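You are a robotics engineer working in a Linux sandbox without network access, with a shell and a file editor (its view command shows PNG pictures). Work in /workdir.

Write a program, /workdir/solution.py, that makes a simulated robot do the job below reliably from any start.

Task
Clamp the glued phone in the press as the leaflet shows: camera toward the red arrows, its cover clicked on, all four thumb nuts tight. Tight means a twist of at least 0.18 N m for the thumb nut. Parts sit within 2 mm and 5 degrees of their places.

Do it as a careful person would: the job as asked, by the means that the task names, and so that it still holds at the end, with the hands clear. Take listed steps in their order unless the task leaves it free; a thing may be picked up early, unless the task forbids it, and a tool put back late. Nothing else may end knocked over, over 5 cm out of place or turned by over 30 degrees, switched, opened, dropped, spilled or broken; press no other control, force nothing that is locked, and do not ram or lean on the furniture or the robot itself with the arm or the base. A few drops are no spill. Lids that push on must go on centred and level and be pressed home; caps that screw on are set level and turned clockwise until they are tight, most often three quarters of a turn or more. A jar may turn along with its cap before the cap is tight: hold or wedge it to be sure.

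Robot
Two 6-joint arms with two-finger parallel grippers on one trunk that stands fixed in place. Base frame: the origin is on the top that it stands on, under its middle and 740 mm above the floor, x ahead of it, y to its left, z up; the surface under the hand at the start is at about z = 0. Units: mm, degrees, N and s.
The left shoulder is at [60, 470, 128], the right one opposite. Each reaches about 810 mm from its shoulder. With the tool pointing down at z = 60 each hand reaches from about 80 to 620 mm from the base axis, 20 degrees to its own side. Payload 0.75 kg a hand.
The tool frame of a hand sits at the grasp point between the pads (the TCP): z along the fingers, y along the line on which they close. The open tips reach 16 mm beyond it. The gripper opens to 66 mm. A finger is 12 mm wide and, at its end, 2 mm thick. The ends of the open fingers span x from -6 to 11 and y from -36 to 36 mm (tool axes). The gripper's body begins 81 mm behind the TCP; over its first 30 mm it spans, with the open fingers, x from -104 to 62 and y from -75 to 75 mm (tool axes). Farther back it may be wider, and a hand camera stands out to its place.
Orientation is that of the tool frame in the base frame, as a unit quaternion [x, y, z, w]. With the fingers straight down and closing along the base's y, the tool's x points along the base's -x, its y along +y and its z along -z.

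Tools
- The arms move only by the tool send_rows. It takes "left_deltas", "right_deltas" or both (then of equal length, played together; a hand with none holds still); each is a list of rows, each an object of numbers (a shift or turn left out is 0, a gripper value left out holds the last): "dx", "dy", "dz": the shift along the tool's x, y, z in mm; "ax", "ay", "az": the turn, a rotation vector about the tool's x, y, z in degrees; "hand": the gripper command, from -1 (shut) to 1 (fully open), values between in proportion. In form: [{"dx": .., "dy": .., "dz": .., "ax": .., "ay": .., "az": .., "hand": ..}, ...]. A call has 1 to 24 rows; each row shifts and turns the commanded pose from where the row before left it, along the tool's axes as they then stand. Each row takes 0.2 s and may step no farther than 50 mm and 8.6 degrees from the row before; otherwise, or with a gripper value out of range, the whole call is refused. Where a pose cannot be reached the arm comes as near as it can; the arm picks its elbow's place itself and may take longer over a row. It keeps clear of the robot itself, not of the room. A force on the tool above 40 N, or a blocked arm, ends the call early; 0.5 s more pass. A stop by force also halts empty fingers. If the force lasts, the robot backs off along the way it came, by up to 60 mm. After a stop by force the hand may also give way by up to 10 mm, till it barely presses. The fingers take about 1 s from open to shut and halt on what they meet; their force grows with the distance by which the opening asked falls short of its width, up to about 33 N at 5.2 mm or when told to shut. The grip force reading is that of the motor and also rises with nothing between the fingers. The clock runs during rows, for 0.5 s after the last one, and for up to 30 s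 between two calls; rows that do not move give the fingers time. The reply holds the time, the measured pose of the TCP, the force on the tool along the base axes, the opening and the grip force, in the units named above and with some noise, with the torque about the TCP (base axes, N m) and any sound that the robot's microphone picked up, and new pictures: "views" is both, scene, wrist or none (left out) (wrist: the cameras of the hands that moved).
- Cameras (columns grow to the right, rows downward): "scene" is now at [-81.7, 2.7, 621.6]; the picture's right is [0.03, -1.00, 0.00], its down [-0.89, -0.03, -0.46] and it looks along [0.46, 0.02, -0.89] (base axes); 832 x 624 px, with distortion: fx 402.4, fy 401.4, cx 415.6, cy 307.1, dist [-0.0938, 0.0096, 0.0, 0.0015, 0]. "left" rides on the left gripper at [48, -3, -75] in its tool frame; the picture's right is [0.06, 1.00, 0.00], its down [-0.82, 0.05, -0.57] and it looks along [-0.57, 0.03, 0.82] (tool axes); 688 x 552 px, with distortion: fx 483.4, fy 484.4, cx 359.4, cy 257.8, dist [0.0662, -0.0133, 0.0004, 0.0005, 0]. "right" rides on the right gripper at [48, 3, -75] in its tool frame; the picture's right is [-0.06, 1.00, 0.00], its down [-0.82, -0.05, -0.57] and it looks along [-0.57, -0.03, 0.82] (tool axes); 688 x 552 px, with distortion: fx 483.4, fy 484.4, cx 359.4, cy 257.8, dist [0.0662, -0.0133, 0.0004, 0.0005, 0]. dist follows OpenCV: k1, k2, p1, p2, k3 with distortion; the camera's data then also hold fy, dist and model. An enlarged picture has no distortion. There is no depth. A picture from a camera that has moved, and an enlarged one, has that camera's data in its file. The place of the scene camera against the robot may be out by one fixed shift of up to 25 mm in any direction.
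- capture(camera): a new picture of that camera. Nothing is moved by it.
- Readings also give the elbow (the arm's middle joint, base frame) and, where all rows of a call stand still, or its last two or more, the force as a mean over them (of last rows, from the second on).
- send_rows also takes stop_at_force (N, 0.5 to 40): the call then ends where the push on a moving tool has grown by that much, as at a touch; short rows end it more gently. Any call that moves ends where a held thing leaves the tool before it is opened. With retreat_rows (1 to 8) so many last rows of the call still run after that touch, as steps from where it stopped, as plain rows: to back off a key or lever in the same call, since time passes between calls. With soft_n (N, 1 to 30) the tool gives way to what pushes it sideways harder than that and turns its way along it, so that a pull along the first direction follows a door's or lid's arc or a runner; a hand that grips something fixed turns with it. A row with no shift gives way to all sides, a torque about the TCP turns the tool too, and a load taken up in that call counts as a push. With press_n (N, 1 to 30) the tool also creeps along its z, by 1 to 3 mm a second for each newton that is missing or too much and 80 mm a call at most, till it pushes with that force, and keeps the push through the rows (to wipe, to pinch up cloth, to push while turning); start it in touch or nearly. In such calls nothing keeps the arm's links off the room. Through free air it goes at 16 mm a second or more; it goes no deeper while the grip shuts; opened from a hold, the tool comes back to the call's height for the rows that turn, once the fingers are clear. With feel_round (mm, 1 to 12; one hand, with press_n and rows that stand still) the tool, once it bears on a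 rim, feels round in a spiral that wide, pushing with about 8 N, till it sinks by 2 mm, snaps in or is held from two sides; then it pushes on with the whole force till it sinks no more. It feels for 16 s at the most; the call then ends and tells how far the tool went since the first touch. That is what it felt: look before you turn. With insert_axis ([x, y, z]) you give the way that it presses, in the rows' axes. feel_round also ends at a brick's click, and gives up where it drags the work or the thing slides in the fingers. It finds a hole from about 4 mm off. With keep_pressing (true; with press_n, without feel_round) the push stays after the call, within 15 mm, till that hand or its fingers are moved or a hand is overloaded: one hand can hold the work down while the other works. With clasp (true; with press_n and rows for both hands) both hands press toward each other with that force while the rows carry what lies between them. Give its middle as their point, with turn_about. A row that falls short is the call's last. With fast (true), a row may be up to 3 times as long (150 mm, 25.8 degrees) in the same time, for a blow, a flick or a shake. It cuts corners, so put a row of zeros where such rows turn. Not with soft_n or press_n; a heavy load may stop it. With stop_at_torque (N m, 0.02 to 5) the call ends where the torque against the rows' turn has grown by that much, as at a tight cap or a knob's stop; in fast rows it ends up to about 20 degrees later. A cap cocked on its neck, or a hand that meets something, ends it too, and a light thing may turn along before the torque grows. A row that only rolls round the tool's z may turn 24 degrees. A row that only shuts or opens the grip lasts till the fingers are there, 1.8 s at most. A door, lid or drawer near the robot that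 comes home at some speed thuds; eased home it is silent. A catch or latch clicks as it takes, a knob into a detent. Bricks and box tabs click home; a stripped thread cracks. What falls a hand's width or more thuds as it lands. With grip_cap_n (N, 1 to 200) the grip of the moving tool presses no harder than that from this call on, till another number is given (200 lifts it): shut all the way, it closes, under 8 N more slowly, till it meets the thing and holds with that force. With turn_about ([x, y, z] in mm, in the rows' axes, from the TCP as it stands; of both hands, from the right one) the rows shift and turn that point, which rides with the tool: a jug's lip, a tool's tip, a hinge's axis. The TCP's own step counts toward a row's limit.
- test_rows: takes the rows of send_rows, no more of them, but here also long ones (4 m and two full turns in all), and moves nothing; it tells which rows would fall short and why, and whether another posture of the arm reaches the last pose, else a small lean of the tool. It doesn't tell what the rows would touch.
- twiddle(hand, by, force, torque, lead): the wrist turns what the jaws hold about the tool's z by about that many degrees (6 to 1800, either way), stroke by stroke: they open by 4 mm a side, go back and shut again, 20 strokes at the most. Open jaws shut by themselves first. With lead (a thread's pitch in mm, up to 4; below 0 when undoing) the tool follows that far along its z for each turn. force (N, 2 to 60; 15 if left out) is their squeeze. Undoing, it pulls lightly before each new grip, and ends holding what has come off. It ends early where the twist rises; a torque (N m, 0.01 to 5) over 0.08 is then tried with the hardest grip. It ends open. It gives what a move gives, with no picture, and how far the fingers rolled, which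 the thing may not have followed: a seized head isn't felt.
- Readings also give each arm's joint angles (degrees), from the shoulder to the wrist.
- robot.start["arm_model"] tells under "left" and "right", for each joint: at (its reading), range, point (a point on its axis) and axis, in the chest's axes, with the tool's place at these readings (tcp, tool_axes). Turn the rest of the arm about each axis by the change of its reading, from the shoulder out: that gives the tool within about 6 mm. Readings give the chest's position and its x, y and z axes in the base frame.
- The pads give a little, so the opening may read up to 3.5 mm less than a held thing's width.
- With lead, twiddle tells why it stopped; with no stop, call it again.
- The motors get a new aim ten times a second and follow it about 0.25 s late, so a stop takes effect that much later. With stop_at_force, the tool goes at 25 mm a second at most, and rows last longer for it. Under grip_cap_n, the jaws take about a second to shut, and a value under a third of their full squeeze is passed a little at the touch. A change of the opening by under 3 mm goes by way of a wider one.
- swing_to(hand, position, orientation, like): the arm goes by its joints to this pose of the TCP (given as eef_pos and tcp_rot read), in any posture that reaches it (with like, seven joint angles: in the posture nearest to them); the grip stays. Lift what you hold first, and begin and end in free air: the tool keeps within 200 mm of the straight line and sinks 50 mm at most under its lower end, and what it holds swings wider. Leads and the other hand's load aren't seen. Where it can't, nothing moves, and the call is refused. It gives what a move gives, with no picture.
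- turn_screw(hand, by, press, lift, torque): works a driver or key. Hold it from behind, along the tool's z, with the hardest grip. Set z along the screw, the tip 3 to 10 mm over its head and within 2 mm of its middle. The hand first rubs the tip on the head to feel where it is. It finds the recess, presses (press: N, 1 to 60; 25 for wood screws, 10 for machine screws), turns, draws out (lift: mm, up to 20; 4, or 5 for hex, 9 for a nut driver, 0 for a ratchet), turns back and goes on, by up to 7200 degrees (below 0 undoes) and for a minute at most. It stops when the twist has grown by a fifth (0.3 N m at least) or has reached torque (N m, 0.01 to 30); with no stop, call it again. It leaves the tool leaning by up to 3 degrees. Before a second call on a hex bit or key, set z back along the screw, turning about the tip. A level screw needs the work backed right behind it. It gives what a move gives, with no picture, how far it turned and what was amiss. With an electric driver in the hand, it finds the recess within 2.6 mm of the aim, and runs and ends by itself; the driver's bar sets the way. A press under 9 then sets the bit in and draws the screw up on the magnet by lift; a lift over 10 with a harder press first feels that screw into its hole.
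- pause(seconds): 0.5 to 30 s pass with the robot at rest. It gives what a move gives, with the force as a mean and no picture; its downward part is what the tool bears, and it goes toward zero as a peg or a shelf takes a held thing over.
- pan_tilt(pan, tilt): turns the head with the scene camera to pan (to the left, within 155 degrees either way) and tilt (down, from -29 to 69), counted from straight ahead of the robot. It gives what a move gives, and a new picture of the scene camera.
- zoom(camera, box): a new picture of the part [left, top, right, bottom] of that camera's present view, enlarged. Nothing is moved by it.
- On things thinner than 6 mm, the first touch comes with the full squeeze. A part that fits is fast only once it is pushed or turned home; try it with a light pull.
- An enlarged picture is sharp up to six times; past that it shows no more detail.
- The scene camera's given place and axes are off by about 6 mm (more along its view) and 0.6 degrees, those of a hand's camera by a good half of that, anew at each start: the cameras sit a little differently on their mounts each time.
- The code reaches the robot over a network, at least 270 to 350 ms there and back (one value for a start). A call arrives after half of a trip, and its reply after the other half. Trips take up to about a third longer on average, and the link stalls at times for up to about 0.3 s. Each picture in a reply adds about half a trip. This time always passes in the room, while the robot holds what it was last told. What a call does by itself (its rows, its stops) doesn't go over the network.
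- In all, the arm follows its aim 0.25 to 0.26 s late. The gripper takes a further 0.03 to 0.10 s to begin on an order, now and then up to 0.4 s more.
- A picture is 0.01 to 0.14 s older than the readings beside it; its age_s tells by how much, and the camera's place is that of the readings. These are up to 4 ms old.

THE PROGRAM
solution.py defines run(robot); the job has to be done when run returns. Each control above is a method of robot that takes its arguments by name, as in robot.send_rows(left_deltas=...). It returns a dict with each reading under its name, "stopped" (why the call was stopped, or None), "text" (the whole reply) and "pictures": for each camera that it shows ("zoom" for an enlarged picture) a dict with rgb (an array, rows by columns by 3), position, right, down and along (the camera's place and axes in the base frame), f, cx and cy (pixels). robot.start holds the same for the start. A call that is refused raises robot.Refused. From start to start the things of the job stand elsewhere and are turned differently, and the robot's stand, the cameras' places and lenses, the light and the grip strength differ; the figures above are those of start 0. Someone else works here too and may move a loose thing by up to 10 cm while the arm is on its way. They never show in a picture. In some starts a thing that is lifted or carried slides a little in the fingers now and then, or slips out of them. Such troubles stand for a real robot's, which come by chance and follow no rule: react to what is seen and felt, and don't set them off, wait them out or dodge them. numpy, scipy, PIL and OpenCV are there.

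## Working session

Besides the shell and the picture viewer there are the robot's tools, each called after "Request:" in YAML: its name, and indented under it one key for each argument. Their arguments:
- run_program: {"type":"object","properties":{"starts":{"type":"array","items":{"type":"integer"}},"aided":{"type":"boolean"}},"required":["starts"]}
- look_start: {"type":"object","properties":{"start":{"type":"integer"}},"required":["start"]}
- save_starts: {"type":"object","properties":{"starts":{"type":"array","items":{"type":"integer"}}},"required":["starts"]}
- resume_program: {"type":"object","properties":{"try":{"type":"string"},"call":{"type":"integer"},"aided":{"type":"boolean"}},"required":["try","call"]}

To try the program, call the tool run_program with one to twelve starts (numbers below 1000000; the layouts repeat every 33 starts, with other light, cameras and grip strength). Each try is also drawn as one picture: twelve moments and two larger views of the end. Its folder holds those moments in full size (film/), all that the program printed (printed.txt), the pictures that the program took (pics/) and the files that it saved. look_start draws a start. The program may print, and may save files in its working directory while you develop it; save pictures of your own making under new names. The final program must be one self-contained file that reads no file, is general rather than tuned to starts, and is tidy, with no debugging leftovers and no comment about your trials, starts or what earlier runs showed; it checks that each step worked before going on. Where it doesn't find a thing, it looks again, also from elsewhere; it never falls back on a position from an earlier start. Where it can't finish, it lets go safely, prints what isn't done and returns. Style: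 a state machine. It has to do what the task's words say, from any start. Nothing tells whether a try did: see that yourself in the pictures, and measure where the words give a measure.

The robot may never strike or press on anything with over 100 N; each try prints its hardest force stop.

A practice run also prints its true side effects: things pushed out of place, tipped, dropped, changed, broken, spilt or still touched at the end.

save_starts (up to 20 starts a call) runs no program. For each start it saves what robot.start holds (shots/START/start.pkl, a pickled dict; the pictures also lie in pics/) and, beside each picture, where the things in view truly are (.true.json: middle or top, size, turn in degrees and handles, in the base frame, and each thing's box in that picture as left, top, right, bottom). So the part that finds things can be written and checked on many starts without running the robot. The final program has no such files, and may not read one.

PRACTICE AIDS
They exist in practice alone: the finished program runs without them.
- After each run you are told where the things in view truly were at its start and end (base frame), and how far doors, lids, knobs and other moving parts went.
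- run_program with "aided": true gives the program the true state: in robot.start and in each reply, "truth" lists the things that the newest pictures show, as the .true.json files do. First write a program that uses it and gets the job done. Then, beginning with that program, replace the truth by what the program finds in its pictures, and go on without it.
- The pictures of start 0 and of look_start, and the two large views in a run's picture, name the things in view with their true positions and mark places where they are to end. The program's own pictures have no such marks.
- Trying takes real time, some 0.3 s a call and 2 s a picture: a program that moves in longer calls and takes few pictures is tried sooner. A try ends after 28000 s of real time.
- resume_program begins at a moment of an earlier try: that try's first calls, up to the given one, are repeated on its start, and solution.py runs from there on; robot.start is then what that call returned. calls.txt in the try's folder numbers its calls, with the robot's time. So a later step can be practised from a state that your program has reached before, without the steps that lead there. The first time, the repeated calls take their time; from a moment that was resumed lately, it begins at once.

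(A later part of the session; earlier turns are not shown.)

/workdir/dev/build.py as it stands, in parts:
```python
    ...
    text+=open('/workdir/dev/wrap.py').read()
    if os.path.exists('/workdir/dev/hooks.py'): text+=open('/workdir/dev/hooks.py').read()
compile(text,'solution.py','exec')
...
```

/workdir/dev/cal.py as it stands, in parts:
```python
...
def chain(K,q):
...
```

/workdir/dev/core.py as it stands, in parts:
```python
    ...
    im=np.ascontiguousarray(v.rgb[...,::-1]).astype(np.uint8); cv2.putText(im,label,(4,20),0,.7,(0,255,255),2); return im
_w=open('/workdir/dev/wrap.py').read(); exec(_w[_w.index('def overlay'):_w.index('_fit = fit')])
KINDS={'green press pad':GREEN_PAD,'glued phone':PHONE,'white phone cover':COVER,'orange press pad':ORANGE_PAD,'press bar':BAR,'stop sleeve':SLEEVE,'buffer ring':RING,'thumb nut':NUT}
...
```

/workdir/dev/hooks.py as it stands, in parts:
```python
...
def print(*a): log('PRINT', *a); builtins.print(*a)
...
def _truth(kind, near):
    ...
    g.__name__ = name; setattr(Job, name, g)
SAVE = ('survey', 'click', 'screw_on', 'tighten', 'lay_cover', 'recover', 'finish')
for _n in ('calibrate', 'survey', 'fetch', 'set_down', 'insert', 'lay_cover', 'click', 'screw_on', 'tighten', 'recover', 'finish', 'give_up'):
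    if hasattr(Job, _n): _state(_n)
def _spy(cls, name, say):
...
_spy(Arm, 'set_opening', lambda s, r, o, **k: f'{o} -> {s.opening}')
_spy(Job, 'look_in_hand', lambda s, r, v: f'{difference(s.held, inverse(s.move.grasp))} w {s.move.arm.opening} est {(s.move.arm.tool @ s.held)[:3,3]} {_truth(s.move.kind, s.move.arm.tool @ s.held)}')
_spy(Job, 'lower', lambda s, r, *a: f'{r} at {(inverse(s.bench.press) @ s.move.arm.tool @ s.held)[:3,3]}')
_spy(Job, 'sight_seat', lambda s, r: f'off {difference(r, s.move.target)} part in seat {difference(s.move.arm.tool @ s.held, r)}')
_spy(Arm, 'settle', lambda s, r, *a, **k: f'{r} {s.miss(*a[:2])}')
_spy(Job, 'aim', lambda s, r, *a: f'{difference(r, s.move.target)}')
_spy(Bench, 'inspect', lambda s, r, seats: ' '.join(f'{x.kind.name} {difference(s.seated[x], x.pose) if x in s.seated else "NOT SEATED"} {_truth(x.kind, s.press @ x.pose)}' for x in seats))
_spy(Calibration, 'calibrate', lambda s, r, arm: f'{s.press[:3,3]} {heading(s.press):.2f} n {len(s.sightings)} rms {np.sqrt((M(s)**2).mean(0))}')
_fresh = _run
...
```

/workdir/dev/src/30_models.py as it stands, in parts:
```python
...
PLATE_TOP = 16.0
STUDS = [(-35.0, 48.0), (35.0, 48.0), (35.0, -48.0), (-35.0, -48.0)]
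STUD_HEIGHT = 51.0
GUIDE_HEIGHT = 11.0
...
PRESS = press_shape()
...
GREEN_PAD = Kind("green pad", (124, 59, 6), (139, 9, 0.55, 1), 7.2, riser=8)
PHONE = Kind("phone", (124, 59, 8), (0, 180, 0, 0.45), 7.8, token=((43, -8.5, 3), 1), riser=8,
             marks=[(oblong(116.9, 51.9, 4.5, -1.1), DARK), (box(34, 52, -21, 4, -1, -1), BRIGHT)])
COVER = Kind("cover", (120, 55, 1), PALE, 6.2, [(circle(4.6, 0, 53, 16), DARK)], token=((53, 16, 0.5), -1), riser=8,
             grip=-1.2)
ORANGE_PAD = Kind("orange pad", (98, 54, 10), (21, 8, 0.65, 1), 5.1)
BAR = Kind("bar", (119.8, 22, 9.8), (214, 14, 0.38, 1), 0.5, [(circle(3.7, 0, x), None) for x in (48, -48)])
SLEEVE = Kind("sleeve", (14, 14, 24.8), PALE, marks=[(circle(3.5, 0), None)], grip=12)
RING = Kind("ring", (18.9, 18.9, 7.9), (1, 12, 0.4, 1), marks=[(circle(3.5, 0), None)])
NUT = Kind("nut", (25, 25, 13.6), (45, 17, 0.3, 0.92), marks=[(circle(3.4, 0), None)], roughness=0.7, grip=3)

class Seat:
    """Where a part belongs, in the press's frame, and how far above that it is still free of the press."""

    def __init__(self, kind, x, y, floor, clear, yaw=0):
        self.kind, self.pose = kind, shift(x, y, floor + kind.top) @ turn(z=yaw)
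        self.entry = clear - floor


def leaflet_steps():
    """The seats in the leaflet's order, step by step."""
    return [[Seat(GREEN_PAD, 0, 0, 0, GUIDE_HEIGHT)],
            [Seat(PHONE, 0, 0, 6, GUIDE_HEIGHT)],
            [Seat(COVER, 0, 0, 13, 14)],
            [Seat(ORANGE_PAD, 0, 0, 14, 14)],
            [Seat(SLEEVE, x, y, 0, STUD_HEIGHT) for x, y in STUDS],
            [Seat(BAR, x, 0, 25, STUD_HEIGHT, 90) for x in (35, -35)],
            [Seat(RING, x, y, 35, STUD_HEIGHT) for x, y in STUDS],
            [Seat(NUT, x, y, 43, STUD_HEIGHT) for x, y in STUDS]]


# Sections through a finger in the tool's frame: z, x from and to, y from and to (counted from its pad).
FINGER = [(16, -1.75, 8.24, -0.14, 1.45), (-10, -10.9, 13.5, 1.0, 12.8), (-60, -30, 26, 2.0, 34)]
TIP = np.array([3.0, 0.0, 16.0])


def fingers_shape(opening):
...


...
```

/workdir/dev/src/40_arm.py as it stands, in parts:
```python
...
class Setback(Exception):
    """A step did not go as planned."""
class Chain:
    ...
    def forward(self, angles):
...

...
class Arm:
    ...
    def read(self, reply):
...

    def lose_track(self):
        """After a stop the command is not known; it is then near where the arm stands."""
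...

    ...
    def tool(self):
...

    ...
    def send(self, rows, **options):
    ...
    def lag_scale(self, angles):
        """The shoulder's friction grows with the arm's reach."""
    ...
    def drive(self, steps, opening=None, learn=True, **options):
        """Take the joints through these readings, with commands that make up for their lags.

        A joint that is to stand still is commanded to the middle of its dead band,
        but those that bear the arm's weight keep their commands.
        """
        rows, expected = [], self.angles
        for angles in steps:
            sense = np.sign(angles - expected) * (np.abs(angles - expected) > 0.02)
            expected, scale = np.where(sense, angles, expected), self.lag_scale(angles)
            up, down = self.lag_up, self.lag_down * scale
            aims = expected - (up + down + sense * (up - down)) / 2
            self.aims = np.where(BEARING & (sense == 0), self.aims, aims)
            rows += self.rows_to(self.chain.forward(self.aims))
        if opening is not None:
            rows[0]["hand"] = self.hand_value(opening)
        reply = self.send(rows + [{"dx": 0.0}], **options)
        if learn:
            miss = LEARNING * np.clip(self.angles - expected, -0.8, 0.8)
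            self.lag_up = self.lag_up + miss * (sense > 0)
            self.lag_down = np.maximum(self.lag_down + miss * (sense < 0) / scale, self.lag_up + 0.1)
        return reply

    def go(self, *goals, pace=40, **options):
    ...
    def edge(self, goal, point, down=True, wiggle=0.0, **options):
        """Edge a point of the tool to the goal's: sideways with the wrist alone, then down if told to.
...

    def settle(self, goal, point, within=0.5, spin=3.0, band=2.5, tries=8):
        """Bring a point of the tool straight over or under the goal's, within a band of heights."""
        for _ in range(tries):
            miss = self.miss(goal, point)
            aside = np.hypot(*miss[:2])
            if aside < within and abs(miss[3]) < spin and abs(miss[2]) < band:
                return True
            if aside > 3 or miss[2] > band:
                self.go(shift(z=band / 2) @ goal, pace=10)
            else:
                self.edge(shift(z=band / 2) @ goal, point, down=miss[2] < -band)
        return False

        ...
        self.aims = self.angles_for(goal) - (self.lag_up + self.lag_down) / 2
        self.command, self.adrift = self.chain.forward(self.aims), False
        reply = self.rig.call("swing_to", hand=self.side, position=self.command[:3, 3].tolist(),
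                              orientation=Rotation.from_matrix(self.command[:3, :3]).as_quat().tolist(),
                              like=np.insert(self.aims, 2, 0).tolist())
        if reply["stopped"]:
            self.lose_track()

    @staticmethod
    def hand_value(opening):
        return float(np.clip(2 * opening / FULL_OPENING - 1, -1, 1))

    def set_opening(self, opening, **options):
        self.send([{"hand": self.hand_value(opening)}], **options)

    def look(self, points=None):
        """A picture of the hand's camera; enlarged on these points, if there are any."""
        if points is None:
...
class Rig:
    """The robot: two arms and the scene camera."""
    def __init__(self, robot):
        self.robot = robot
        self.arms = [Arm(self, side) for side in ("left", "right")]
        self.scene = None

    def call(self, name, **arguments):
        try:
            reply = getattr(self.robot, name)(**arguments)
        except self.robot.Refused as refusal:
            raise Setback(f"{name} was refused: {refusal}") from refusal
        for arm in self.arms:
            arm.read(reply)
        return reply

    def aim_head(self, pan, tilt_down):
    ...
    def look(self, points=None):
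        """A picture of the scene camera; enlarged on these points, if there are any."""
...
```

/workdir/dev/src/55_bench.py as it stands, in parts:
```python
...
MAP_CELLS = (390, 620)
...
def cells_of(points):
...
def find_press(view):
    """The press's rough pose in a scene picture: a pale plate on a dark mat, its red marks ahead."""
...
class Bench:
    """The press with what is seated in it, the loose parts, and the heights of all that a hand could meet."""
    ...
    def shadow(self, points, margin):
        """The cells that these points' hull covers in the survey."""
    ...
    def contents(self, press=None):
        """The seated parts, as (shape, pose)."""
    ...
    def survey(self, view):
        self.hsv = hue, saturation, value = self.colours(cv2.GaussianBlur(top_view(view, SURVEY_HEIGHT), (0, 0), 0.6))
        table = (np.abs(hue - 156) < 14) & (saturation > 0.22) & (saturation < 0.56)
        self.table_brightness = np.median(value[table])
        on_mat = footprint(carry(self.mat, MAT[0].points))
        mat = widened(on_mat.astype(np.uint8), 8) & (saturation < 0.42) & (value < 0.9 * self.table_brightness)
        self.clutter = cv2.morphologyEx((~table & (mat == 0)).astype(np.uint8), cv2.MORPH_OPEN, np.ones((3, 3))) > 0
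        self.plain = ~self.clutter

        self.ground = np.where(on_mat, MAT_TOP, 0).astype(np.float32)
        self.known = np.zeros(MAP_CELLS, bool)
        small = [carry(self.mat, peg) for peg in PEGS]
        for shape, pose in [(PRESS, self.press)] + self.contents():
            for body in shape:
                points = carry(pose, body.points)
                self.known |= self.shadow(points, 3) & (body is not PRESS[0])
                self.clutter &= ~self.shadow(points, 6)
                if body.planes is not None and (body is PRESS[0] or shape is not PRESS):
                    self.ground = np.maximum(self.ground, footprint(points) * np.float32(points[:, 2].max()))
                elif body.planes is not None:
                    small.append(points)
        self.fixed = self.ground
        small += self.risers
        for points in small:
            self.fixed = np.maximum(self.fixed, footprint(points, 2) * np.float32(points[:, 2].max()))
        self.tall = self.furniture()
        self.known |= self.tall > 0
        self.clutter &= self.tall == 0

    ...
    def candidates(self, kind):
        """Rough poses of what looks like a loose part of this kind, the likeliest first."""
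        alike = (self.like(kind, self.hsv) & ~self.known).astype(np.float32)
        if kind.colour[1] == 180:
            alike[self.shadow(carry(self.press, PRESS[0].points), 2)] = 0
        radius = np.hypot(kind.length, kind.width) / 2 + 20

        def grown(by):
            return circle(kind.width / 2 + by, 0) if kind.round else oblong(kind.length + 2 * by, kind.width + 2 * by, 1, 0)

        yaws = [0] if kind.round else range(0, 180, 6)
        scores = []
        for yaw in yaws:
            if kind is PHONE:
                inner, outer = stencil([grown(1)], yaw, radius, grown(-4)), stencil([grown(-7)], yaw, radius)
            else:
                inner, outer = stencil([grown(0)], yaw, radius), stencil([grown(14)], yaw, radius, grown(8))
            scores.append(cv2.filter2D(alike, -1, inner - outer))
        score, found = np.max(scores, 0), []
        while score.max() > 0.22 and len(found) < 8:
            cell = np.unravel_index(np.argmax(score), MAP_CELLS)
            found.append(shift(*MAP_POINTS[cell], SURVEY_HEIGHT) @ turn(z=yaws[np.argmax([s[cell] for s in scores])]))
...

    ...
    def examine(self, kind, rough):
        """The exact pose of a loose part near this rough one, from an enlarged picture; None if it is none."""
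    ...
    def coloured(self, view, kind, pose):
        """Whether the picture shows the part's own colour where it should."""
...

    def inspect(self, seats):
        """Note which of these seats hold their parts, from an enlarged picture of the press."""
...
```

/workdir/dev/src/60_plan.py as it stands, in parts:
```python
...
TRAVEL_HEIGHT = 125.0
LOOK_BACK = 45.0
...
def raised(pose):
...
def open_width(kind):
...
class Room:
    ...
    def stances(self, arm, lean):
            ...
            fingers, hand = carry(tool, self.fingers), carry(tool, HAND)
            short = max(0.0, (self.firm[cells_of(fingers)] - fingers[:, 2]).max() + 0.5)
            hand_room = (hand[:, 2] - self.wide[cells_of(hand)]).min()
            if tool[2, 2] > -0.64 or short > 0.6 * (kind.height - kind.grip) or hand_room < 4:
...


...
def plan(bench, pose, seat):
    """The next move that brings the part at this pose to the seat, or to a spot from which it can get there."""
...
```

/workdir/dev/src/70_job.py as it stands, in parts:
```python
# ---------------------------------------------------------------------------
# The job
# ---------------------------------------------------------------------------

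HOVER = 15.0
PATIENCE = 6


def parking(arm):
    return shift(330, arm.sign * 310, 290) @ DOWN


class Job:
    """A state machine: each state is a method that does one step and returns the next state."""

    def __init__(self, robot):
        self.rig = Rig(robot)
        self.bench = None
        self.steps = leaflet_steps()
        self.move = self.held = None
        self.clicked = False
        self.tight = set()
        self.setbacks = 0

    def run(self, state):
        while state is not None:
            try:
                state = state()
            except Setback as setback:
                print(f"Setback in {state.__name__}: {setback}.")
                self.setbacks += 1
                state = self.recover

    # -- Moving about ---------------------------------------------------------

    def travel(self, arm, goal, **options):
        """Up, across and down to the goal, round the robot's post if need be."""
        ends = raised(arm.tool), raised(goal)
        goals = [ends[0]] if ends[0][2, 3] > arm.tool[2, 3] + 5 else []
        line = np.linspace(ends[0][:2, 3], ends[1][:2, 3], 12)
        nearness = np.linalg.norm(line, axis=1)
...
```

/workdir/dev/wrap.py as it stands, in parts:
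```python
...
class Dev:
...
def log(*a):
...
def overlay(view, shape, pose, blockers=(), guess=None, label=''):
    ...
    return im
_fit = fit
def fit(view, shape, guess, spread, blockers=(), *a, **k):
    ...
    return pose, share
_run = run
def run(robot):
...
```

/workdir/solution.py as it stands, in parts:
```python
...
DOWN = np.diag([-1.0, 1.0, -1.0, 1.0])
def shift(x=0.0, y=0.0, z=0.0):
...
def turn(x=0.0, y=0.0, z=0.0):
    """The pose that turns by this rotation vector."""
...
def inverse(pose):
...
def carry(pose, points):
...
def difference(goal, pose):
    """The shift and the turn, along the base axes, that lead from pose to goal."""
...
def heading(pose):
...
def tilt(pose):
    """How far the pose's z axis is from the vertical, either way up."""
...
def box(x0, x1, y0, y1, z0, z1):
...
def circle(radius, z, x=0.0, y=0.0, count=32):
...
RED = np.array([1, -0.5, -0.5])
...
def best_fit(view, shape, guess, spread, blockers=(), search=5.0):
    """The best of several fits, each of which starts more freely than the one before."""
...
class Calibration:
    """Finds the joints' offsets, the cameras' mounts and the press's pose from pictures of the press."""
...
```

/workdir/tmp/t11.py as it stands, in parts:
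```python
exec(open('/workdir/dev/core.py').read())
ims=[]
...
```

```bash
cd /workdir; python3 - <<'E'
def sub(p,*pairs):
    s=open(p).read()
    for a,b in pairs:
        assert a in s,(p,a)
        s=s.replace(a,b)
    open(p,'w').write(s)
def between(p,a,b,new):
    s=open(p).read(); i=s.index(a); j=s.index(b,i) if b else len(s)
    open(p,'w').write(s[:i]+new+s[j:])
open('dev/ed.py','w').write('''def sub(p,*pairs):
    p='/workdir/dev/src/'+p; s=open(p).read()
    for a,b in pairs:
        assert a in s,(p,a)
        s=s.replace(a,b)
    open(p,'w').write(s)
def between(p,a,b,new):
    p='/workdir/dev/src/'+p; s=open(p).read(); i=s.index(a); j=s.index(b,i) if b else len(s)
    open(p,'w').write(s[:i]+new+s[j:])
''')
exec(open('dev/ed.py').read())
sub('30_models.py',('[(circle(3.7, 0, x), None) for x in (48, -48)])','[(circle(3.7, 0, x), None) for x in (48, -48)],\n           grip=4)'))
between('30_models.py','class Seat:','# Sections through','''class Seat:
    """Where a part belongs, in the press's frame.

    The part is still free of the press `entry` above its seat, and goes in by itself as far as `rest`.
    It counts as in if it is within `play` sideways and no corner is more than `proud` too high.
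    """

    def __init__(self, kind, x, y, floor, clear, yaw=0, rest=0, play=2.0, proud=1.8):
        self.kind, self.pose = kind, shift(x, y, floor + kind.top) @ turn(z=yaw)
        self.entry, self.rest, self.play, self.proud = clear - floor, rest, play, proud


def leaflet_steps():
    """The seats in the leaflet's order, step by step."""
    return [[Seat(GREEN_PAD, 0, 0, 0, GUIDE_HEIGHT)],
            [Seat(PHONE, 0, 0, 6, GUIDE_HEIGHT)],
            [Seat(COVER, 0, 0, 13, 14)],
            [Seat(ORANGE_PAD, 0, 0, 14, 14, play=1.2)],
            [Seat(SLEEVE, x, y, 0, STUD_HEIGHT) for x, y in STUDS],
            [Seat(BAR, x, 0, 25, STUD_HEIGHT, yaw=90, play=3, proud=5) for x in (35, -35)],
            [Seat(RING, x, y, 35, STUD_HEIGHT) for x, y in STUDS],
            [Seat(NUT, x, y, 43, STUD_HEIGHT, rest=6, proud=1.4) for x, y in STUDS]]


''')
between('40_arm.py','    def settle(','    @staticmethod\n    def hand_value','''    def settle(self, goal, point, within, spin, band, tries):
        """Bring a point of the tool straight over or under the goal's, within a band of heights.

        Where the wrist sticks, it is asked for more each time.
        """
        more = before = np.zeros(2)
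        for _ in range(tries):
            miss = self.miss(goal, point)
            aside = np.hypot(*miss[:2])
            if aside < within and abs(miss[3]) < spin and abs(miss[2]) < band:
                return
            stuck = miss[:2] @ before > 0.6 * before @ before
            more, before = (more + 0.4 * miss[:2]) * stuck, miss[:2]
            if aside > 3 or miss[2] > band:
                self.go(shift(z=band / 2) @ goal, pace=10)
            else:
                self.edge(shift(*more, band / 2) @ goal, point, down=miss[2] < -band)

    @property
    def rolled(self):
        """How far clockwise the hand is told to stand."""
        return -self.sign * self.aims[5]

    def roll_to(self, angle, opening=None, **options):
        """Set the fingers, if told to, and turn the hand about its axis; returns the twist against it at the end."""
        by = float(angle - self.rolled)
        count = int(abs(by) / 23.9) + 1
        self.aims, self.command = np.r_[self.aims[:5], -self.sign * angle], self.command @ turn(z=by)
        rows = [] if opening is None else [{"hand": self.hand_value(opening)}]
        return self.send(rows + [{"az": by / count}] * count + [{"az": 0.0}], **options)[self.side + "_moment"][2]

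    def take_bearings(self):
        """Give an absolute command for where the arm stands, from which the rows count anew."""
        self.aims = self.angles - (self.lag_up + self.lag_down * self.lag_scale(self.angles)) / 2
        self.command, self.adrift = self.chain.forward(self.aims), False
        reply = self.rig.call("swing_to", hand=self.side, position=self.command[:3, 3].tolist(),
                              orientation=Rotation.from_matrix(self.command[:3, :3]).as_quat().tolist(),
                              like=np.insert(self.aims, 2, 0).tolist())
        if reply["stopped"]:
            self.lose_track()

''')
sub('40_arm.py',('        self.scene = None\n','        self.scene = None\n        self.sounds = []\n'),
 ('            arm.read(reply)\n        return reply','            arm.read(reply)\n        self.sounds.append(str(reply.get("heard", "")))\n        return reply'),
 ('        if learn:\n','        if learn and not self.adrift:\n'))

sub('55_bench.py',
 ('''        self.known = np.zeros(MAP_CELLS, bool)
''',''),
 ('''                self.known |= self.shadow(points, 3) & (body is not PRESS[0])
''',''),
 ('''        self.known |= self.tall > 0
''',''),
 ('''        alike = (self.like(kind, self.hsv) & ~self.known).astype(np.float32)
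        if kind.colour[1] == 180:
            alike[self.shadow(carry(self.press, PRESS[0].points), 2)] = 0
''','''        alike = (self.like(kind, self.hsv) & (self.tall == 0)).astype(np.float32)
        pale = kind.colour[1] == 180
        doubles = [body.points for body in PRESS if pale or (kind is RING and body.tint is RED)]
        doubles += [carry(pose, kind.corners) for seat, pose in self.seated.items() if seat.kind is kind]
        for points in doubles:
            alike[self.shadow(carry(self.press, points), 3)] = 0
'''))
between('55_bench.py','    def inspect(',None,'''    def look_at_press(self):
        """An enlarged picture of the press, by which its pose is kept up to date."""
        for _ in range(2):
            view = self.rig.look(carry(self.press, box(-82, 82, -68, 68, 0, 60)))
            press, share = best_fit(view, PRESS, self.press, [3, 3, 0, 0, 0, 1], self.contents(), 10)
            if share > 0.55:
                self.press = press
                return view
            self.press = find_press(self.rig.look())
        raise Setback("the press is not to be seen")

    def inspect(self, seat, view, press, blockers=()):
        """Note whether the seat holds its part, from a picture that shows the press at this pose."""
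        self.seated.pop(seat, None)
        kind, goal = seat.kind, press @ seat.pose
        blockers = [*blockers, (PRESS, press)] + self.contents(press)
        pose, share = best_fit(view, kind.shape, goal, [2, 2, 0, 0, 0, 2], blockers, 4)
        miss = difference(pose, goal)
        in_place = np.hypot(*miss[:2]) < 1.7 and (kind.round or abs(miss[5]) < 3)
        if share > (0.6 if kind.round else 0.75) and in_place and self.coloured(view, kind, pose):
            self.seated[seat] = inverse(press) @ pose
        return seat in self.seated
''')
sub('60_plan.py',('''fingers[:, 2]).max() + 0.5)
''','''fingers[:, 2]).max() + (-0.8 if kind is COVER else 0.5))
'''))
open('dev/src/70_job.py','w').write('''# ---------------------------------------------------------------------------
# The job
# ---------------------------------------------------------------------------

HOVER = 15.0
PATIENCE = 8
AIMING_OFFSETS = [(0, 0), (0, 0), (0, 1.3), (0, -1.3), (1.3, 0), (-1.3, 0)]
FIRM_GRIP, LIGHT_GRIP = 200, 14
ROLL = 160.0
# Twists as the wrist reads them, its own friction included: a nut that has come down, and one that is tight.
SNUG, TIGHT = 0.15, 0.42


def parking(arm):
    return shift(330, arm.sign * 310, 290) @ DOWN


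class Job:
    """A state machine: each state is a method that does one step and returns the next state."""

    def __init__(self, robot):
        self.rig = Rig(robot)
        self.bench = None
        self.steps = leaflet_steps()
        self.move = self.held = None
        self.clicked = False
        self.tight = set()
        self.setbacks = 0

    def run(self, state):
        while state is not None:
            try:
                state = state()
            except Setback as setback:
                print(f"Setback in {state.__name__}: {setback}.")
                self.setbacks += 1
                state = self.recover if self.setbacks < PATIENCE else self.give_up

    # -- Moving about ---------------------------------------------------------

    def travel(self, arm, goal, **options):
        """Up, across and down to the goal, round the robot's post if need be."""
        if arm.adrift:
            arm.go(raised(arm.tool), pace=20)
            arm.take_bearings()
        ends = raised(arm.tool), raised(goal)
        line = np.linspace(ends[0][:2, 3], ends[1][:2, 3], 12)
        goals = [ends[0]] if ends[0][2, 3] > arm.tool[2, 3] + 5 else []
        nearness = np.linalg.norm(line, axis=1)
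        if nearness.min() < 170 and 0 < nearness.argmin() < 11:
            goals.append(shift(220, line[nearness.argmin(), 1], TRAVEL_HEIGHT + 20) @ DOWN)
        goals += [ends[1]] if ends[1][2, 3] > goal[2, 3] + 5 else []
        arm.go(*goals, goal, **options)

    def park(self):
        for arm in self.rig.arms:
            if arm.adrift or np.linalg.norm(difference(parking(arm), arm.tool)[:3]) > 30:
                self.travel(arm, parking(arm))

    def let_go(self):
        arm = self.move.arm
        self.held = None
        arm.set_opening(max(open_width(self.move.kind), arm.opening))
        arm.go(arm.tool @ shift(z=-20), pace=10, learn=False)

    # -- Working with a held part ---------------------------------------------

    def grips(self):
        """Whether the fingers stand as far apart as the part is wide."""
        return -6 < self.move.arm.opening - self.move.kind.width < 1.5

    def look_in_hand(self, view):
        """Measure how the part lies in the fingers; tells whether it was made out."""
        arm, kind = self.move.arm, self.move.kind
        pose, view.pose = view.pose, arm.mount
        fingers = [(fingers_shape(arm.opening), np.eye(4))]
        turns = [0.2] * 3 if kind is NUT else [1, 2, 1.5]
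        held, share = best_fit(view, kind.shape, self.held, [3, 0.7, 2, *turns], fingers)
        view.pose = pose
        if share < (0.5 if kind.round else 0.7) or not self.grips():
            return False
        self.held = held
        return True

    def sight_press(self, view, blockers):
        """The press's pose as a hand's camera sees it."""
        bench = self.bench
        press, share = fit(view, PRESS, bench.press, [0.7, 0.7, 0.5, 0.05, 0.05, 0.1], blockers + bench.contents(), slack=2)
        if share < 0.5:
            raise Setback("the hand's camera does not make out the press")
        return press

    def sight_seat(self):
        """The held part's pose when seated, from a picture that shows both it and the press."""
        arm, kind = self.move.arm, self.move.kind
        view = arm.look()
        if not self.look_in_hand(view):
            raise Setback(f"the {kind.name} is not in the fingers as it should be")
        press = self.sight_press(view, [arm.fingers, (kind.shape, arm.tool @ self.held)])
        target = press @ inverse(self.bench.press) @ self.move.target
        return shift(*target[:3, 3]) @ turn(z=heading(arm.tool @ self.held)) if kind.round else target

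    def holding_at(self, target, height):
        """The tool's pose that holds the part so high over the target, and the part's underside in the tool's frame."""
        return shift(z=height) @ target @ inverse(self.held), carry(self.held, [0, 0, -self.move.kind.top])

    def aim(self):
        """Bring the held part to just above its seat; returns its pose when seated."""
        arm, kind, entry = self.move.arm, self.move.kind, self.move.seat.entry
        for _ in range(4):
            target = self.sight_seat()
            miss = difference(shift(z=entry + HOVER) @ target, arm.tool @ self.held)
            if np.hypot(*miss[:2]) < 2.5 and np.abs(miss[3:]).max() < 1.5:
                return target
            arm.go(self.holding_at(target, entry + HOVER)[0], pace=10)
        raise Setback(f"the {kind.name} does not come to rest over its place")

    def lower(self, target, height):
        """Lower the held part to this height over its seat, with a wiggle where it catches; tells if it got there."""
        arm = self.move.arm
        goal, bottom = self.holding_at(target, height - 1)
        for wiggle in (0, 0, 1.2, 2.2):
            arm.edge(goal, bottom, wiggle=wiggle, learn=False)
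            if arm.miss(goal, bottom)[2] > -2:
                return True
        return False

    def sits(self):
        """Whether the hand's camera shows the held part down in its seat."""
        arm, kind, seat = self.move.arm, self.move.kind, self.move.seat
        target = self.sight_seat()
        errors = carry(arm.tool @ self.held, kind.corners) - carry(target, kind.corners)
        proud = errors[:, 2].mean() if kind.round else errors[:, 2].max()
        return np.hypot(*errors.mean(0)[:2]) < seat.play and proud < seat.rest + seat.proud

    # -- States ---------------------------------------------------------------

    def calibrate(self):
        """Find the press, and make both arms and the scene camera agree on where it is."""
        rig = self.rig
        self.park()
        rig.aim_head(0, 62)
        rough = fit(rig.scene, PRESS, find_press(rig.scene), [10, 10, 10, 1, 1, 5], search=8, slack=6)[0]
        view = rig.look(carry(rough, box(-90, 90, -75, 75, 0, STUD_HEIGHT)))
        seen, share = fit(view, PRESS, rough, [10, 10, 10, 1, 1, 2], slack=3)
        if share < 0.6:
            raise Setback("the press is not to be seen")
        calibration = Calibration(rig, shift(*seen[:2, 3], PLATE_TOP) @ turn(z=heading(seen)))
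        for arm in rig.arms:
            calibration.calibrate(arm)
            self.park()
        rig.scene.pose = calibration.press @ inverse(seen) @ rig.scene.pose
        self.bench = Bench(rig, calibration.press)
        return self.survey

    def open_seats(self):
        """The empty seats of the first step that is not complete, from left to right."""
        for step in self.steps:
            seats = [seat for seat in step if seat not in self.bench.seated]
            if seats:
                return sorted(seats, key=lambda seat: -carry(self.bench.press, seat.pose[:3, 3])[1].round(-1))
        return []

    def survey(self):
        """Look over the bench, and choose the next part and the way to move it."""
        bench = self.bench
        self.park()
        self.move = None
        bench.look_at_press()
        if not self.clicked and self.steps[2][0] in bench.seated:
            return self.click
        seats = self.open_seats()
        if not seats:
            return self.finish
        bench.survey(self.rig.look())
        kind = seats[0].kind
        found = bench.candidates(kind)
        found[:len(seats)] = sorted(found[:len(seats)], key=lambda pose: -pose[1, 3])
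        for rough in found + [bench.press @ seats[0].pose] * (not kind.round):
            pose = bench.examine(kind, rough)
            self.move = None if pose is None else plan(bench, pose, seats[0])
            if self.move is not None:
                return self.fetch
        raise Setback(f"no {kind.name} that can be taken is to be seen")

    def fetch(self):
        """Look at the part from close by, take it and lift it."""
        move = self.move
        arm, kind = move.arm, move.kind
        self.travel(arm, move.source @ move.grasp @ shift(z=-LOOK_BACK), opening=open_width(kind))
        view = arm.look()
        free = 5 if tilt(move.source) else 0.5
        blockers = [arm.fingers] + self.bench.blockers(move.source)
        pose, share = best_fit(view, kind.shape, move.source, [4, 4, 2, free, free, 3], blockers, 8)
        if share < (0.55 if kind.round else 0.75):
            raise Setback(f"the {kind.name} is no longer where it was seen")
        pick = pose @ move.grasp
        over = pick @ shift(z=-(kind.height - kind.grip + 5))
        arm.go(over, pace=20)
        arm.settle(over, TIP, 1.2, 3, 4, 4)
        if tilt(pick) > 20:
            arm.go(pick, pace=6)
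        for _ in range(3):
            miss = arm.miss(pick, TIP)
            if miss[2] < -0.9 or np.hypot(*miss[:2]) > 1.2:
                arm.edge(pick, TIP)
        arm.set_opening(0, grip_cap_n=FIRM_GRIP)
        if not self.grips():
            raise Setback(f"the fingers did not close on the {kind.name}")
        self.held = inverse(arm.tool) @ pose
        self.held[1, 3] = 0
        arm.go(shift(z=15) @ arm.tool, pace=10)
        floor = pose[2, 3] - kind.top
        if kind.riser and floor - self.bench.ground[cells_of(pose[:3, 3])] > kind.riser / 2:
            self.bench.risers.append(carry(pose, kind.corners * [1, 1, 0] - [0, 0, kind.top]))
        return self.set_down if move.seat is None else self.insert

    def set_down(self):
        """Put the part on a free spot, from where it is taken anew."""
        move = self.move
        arm = move.arm
        self.travel(arm, self.holding_at(move.target, HOVER + 5)[0])
        self.look_in_hand(arm.look())
        arm.go(self.holding_at(move.target, 4)[0], pace=10)
        arm.go(self.holding_at(move.target, -1)[0], pace=4, learn=False)
        self.let_go()
        return self.survey

    def insert(self):
        """Lower the part into its seat; where it catches, lift it and try a little to one side."""
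        move = self.move
        arm, kind, seat = move.arm, move.kind, move.seat
        self.travel(arm, self.holding_at(move.target, seat.entry + HOVER)[0])
        for offset in AIMING_OFFSETS:
            target = shift(*np.multiply(offset, kind is not ORANGE_PAD)) @ self.aim()
            arm.settle(*self.holding_at(target, seat.entry + 6), 0.7, 5 if kind.round else 0.35, 3, 5)
            if kind is COVER:
                return self.lay_cover
            heights = [seat.rest - 1] if kind is NUT else sorted({max(seat.entry - 6, 0), 0}, reverse=True)
            down = all(self.lower(target, height) for height in heights)
            if kind is NUT:
                arm.roll_to(-ROLL)
                if self.sits():
                    return self.screw_on
            elif down and (kind.round or self.sits()):
                self.let_go()
                return self.check
            arm.go(shift(z=10) @ arm.tool, self.holding_at(target, seat.entry + HOVER)[0], pace=10, learn=False)
        raise Setback(f"the {kind.name} does not go into its place")

    def lay_cover(self):
        """Bring the fingertips just over the phone's rim, and let the cover down into it."""
        self.rig.sounds.clear()
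        self.move.arm.settle(*self.holding_at(self.sight_seat(), 4.5), 0.4, 0.25, 2, 12)
        self.let_go()
        return self.check

    def check(self):
        """See that the part that was let go sits in its seat: with the scene camera, or else from close by."""
        bench, move = self.bench, self.move
        self.park()
        view = bench.look_at_press()
        if not bench.inspect(move.seat, view, bench.press):
            arm = move.arm
            self.travel(arm, move.target @ move.grasp @ shift(z=-LOOK_BACK - move.seat.entry))
            view = arm.look()
            if not bench.inspect(move.seat, view, self.sight_press(view, [arm.fingers]), [arm.fingers]):
                raise Setback(f"the {move.kind.name} does not sit in its place")
        self.setbacks = 0
        return self.survey

    def click(self):
        """Press on the cover with shut fingers, in its middle and then toward its ends, till it snaps home."""
        arm = min(self.rig.arms, key=lambda arm: np.linalg.norm(arm.shoulder - self.bench.press[:3, 3]))
        for along, depth in ((0, 8), (40, 14), (-40, 14), (0, 25)):
            touch = self.bench.press @ shift(along, 0, 14) @ DOWN @ shift(*-TIP)
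            self.travel(arm, shift(z=10) @ touch, opening=2)
            arm.edge(shift(z=-depth) @ touch, TIP, learn=False)
            arm.go(shift(z=20) @ touch, pace=10, learn=False)
            if any("snap" in sound or "click" in sound for sound in self.rig.sounds):
                self.clicked = True
                return self.survey
        del self.bench.seated[self.steps[2][0]]
        raise Setback("the cover does not click")

    def screw_on(self):
        """Start the thread with a first turn."""
        self.move.arm.roll_to(ROLL - 30, 0, grip_cap_n=LIGHT_GRIP)
        self.held = None
        return self.tighten

    def tighten(self):
        """Run the nut down stroke by stroke with a light grip, and draw it up with a firm one."""
        arm, seat = self.move.arm, self.move.seat
        middle = carry(self.bench.press @ seat.pose, [0, 0, 5 - NUT.top])
        for _ in range(14):
            arm.roll_to(-ROLL, open_width(NUT))
            goal, tips = shift(*middle) @ turn(z=heading(arm.tool @ DOWN)) @ DOWN @ shift(z=-TIP[2]), TIP * [0, 0, 1]
            miss = arm.miss(goal, tips)
            if np.hypot(*miss[:2]) > 1.3 or miss[2] < -2:
                arm.edge(goal, tips, learn=False)
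            twist = arm.roll_to(ROLL - 30, 0, grip_cap_n=LIGHT_GRIP)
            if not self.grips():
                raise Setback("the fingers lost the nut")
            if twist > SNUG:
                arm.set_opening(0, grip_cap_n=FIRM_GRIP)
            while SNUG < twist < TIGHT and arm.rolled < ROLL:
                twist = arm.roll_to(arm.rolled + 2.5)
            if twist >= TIGHT:
                self.tight.add(seat)
                self.let_go()
                return self.check
        raise Setback("the nut does not come tight")

    def recover(self):
        """Get the hands free: put back what is still held, or back away with open fingers."""
        move = self.move
        if move is not None and self.held is not None and self.grips():
            if move.seat is not None:
                move.target, move.seat = move.source, None
            return self.set_down
        if move is not None:
            self.let_go()
        return self.calibrate if self.bench is None else self.survey

    def give_up(self):
        """Let go safely, take the hands away and say what is left to do."""
        for step in (lambda: self.recover() == self.set_down and self.set_down(), self.park):
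            try:
                step()
            except Setback as setback:
                print(f"Setback while giving up: {setback}.")
        return self.finish

    def finish(self):
        """Say how the job stands."""
        seated = {} if self.bench is None else self.bench.seated
        left = [f"{seat.kind.name} not in place" for step in self.steps for seat in step if seat not in seated]
        left += ["cover not clicked on"] * (not self.clicked)
        left += ["nut not tight" for seat in self.steps[-1] if seat not in self.tight]
        print("Not done: " + ", ".join(left) + "." if left else "Done: the phone is clamped and all four nuts are tight.")


def run(robot):
    job = Job(robot)
    job.run(job.calibrate)
''')
E
python3 - <<'E'
p='/workdir/dev/hooks.py'; s=open(p).read()
s=s.replace("SAVE = ('survey', 'click', 'screw_on', 'tighten', 'lay_cover', 'recover', 'finish')","SAVE = ('survey', 'click', 'screw_on', 'lay_cover', 'recover', 'finish', 'insert')")
s=s.replace("'lay_cover', 'click', 'screw_on', 'tighten', 'recover', 'finish', 'give_up'):","'lay_cover', 'check', 'click', 'screw_on', 'tighten', 'recover', 'finish', 'give_up'):")
a=s.index("_spy(Bench, 'inspect'"); b=s.index("_spy(Calibration")
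s=s[:a]+'''_spy(Bench, 'inspect', lambda s, r, x, *a: f'{x.kind.name} {difference(s.seated[x], x.pose)[[0, 1, 5]] if x in s.seated else "NOT SEATED"} {_truth(x.kind, s.press @ x.pose)} press {s.press[:2, 3]} {heading(s.press):.2f}')
_spy(Arm, 'roll_to', lambda s, r, *a, **k: f'{a} twist {r} w {s.opening} lag {(s.angles - s.aims)[5]:.2f} tip {carry(s.tool, [0, 0, 16])}')
_spy(Job, 'sits', lambda s, r: f'{r}')
'''+s[b:]
s=s.replace("_spy(Job, 'aim', lambda s, r, *a: f'{difference(r, s.move.target)}')\n","").replace("f'{r} {s.miss(*a[:2])}'","f'{s.miss(*a[:2])}'")
s=s.replace("_spy(Job, 'look_in_hand', lambda s, r, v: f'{difference","_spy(Job, 'look_in_hand', lambda s, r, v: f'{r} {difference")
open(p,'w').write(s)
p='/workdir/dev/wrap.py'; s=open(p).read()
a=s.index('_fit = fit'); b=s.index('_run = run')
s=s[:a]+'''def _shown(f):
    def g(view, shape, guess, spread, blockers=(), *a, **k):
        pose, share = f(view, shape, guess, spread, blockers, *a, **k)
        who = sys._getframe(1).f_code.co_name
        if Dev.dir and who not in ('examine', 'sight', 'best_fit'):
            Dev.k += 1
            os.makedirs(Dev.dir + '/dbg', exist_ok=True)
            cv2.imwrite(f'{Dev.dir}/dbg/{Dev.n:04d}_{Dev.k}_{who}.jpg', overlay(view, shape, pose, blockers, guess, f'{Dev.n} {who} {share:.2f} d={difference(pose, guess)}'), [1, 80])
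            log('     fit', who, f'{share:.2f}', difference(pose, guess))
        return pose, share
    return g
fit = _shown(fit); best_fit = _shown(best_fit)
'''+s[b:]
open(p,'w').write(s)
p='/workdir/dev/core.py'; s=open(p).read()
open(p,'w').write(s.replace("_w.index('_fit = fit')","_w.index('def _shown')"))
E
python3 dev/build.py dev; python3 -m pyflakes solution.py 2>&1 | head; python3 tmp/t11.py 4 10 21
```

```text
1741 lines
python3.13: No module named pyflakes
4
   sleeve xx-xx- 15
10
   nut at [ 188.00 -274.00   10.00] err [-1.46  2.15  3.39] tilt 41/41 yaw 0.0 14
21 12
```

```bash
cd /workdir && wc -l dev/src/*.py && cat dev/src/00_head.py dev/src/10_geometry.py
```

```text
   10 dev/src/00_head.py
   90 dev/src/10_geometry.py
  239 dev/src/20_vision.py
  126 dev/src/30_models.py
  309 dev/src/40_arm.py
   76 dev/src/50_calib.py
  276 dev/src/55_bench.py
  129 dev/src/60_plan.py
  346 dev/src/70_job.py
 1601 total
"""Clamp the glued phone in the press, step by step as the leaflet shows.

Units are mm, degrees, N and s; poses are 4 x 4 matrices in the base frame.
"""
from itertools import islice, product

import cv2
import numpy as np
from scipy.spatial import ConvexHull
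from scipy.spatial.transform import Rotation
# ---------------------------------------------------------------------------
# Geometry
# ---------------------------------------------------------------------------

DOWN = np.diag([-1.0, 1.0, -1.0, 1.0])


def shift(x=0.0, y=0.0, z=0.0):
    pose = np.eye(4)
    pose[:3, 3] = x, y, z
    return pose


def turn(x=0.0, y=0.0, z=0.0):
    """The pose that turns by this rotation vector."""
    pose = np.eye(4)
    pose[:3, :3] = cv2.Rodrigues(np.radians([x, y, z], dtype=float))[0]
    return pose


def framed(axes, origin):
    """The pose with these (nearly orthonormal) axes and this origin."""
    u, _, vt = np.linalg.svd(np.array(axes, float).T)
    pose = shift(*origin)
    pose[:3, :3] = u @ vt
    return pose


def inverse(pose):
    back = np.eye(4)
    back[:3, :3] = pose[:3, :3].T
    back[:3, 3] = -pose[:3, :3].T @ pose[:3, 3]
    return back


def carry(pose, points):
    return np.asarray(points, float) @ pose[:3, :3].T + pose[:3, 3]


def rotation_vector(matrix):
    return Rotation.from_matrix(matrix[:3, :3]).as_rotvec(degrees=True)


def difference(goal, pose):
    """The shift and the turn, along the base axes, that lead from pose to goal."""
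    return np.r_[goal[:3, 3] - pose[:3, 3], rotation_vector(goal[:3, :3] @ pose[:3, :3].T)]


def nudged(pose, step):
    """The pose after a shift and a turn about its own origin, along the base axes."""
    moved = turn(*step[3:]) @ pose
    moved[:3, 3] = pose[:3, 3] + step[:3]
    return moved


def turning(axis, lever):
    """The shift and the turn that one degree about the axis gives at the end of this lever."""
    return np.r_[np.cross(axis, lever) * np.pi / 180, axis]


def heading(pose):
    return np.degrees(np.arctan2(pose[1, 0], pose[0, 0]))


def tilt(pose):
    """How far the pose's z axis is from the vertical, either way up."""
    return np.degrees(np.arccos(min(1.0, abs(pose[2, 2]))))


def wrapped(angle, period=360.0):
    return (angle + period / 2) % period - period / 2


def box(x0, x1, y0, y1, z0, z1):
    return np.array([[x, y, z] for x in (x0, x1) for y in (y0, y1) for z in {z0, z1}], float)


def circle(radius, z, x=0.0, y=0.0, count=32):
    angles = np.arange(count) * 2 * np.pi / count
    return np.c_[x + radius * np.cos(angles), y + radius * np.sin(angles), np.full(count, float(z))]


def oblong(length, width, radius, z):
    """A level rectangle with rounded corners."""
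    arcs = []
    for quarter, (sx, sy) in enumerate(((1, 1), (-1, 1), (-1, -1), (1, -1))):
        angles = np.radians(90 * quarter + np.linspace(0, 90, 6))
        arcs.append(np.c_[sx * (length / 2 - radius) + radius * np.cos(angles),
                          sy * (width / 2 - radius) + radius * np.sin(angles), np.full(6, float(z))])
    return np.vstack(arcs)
```

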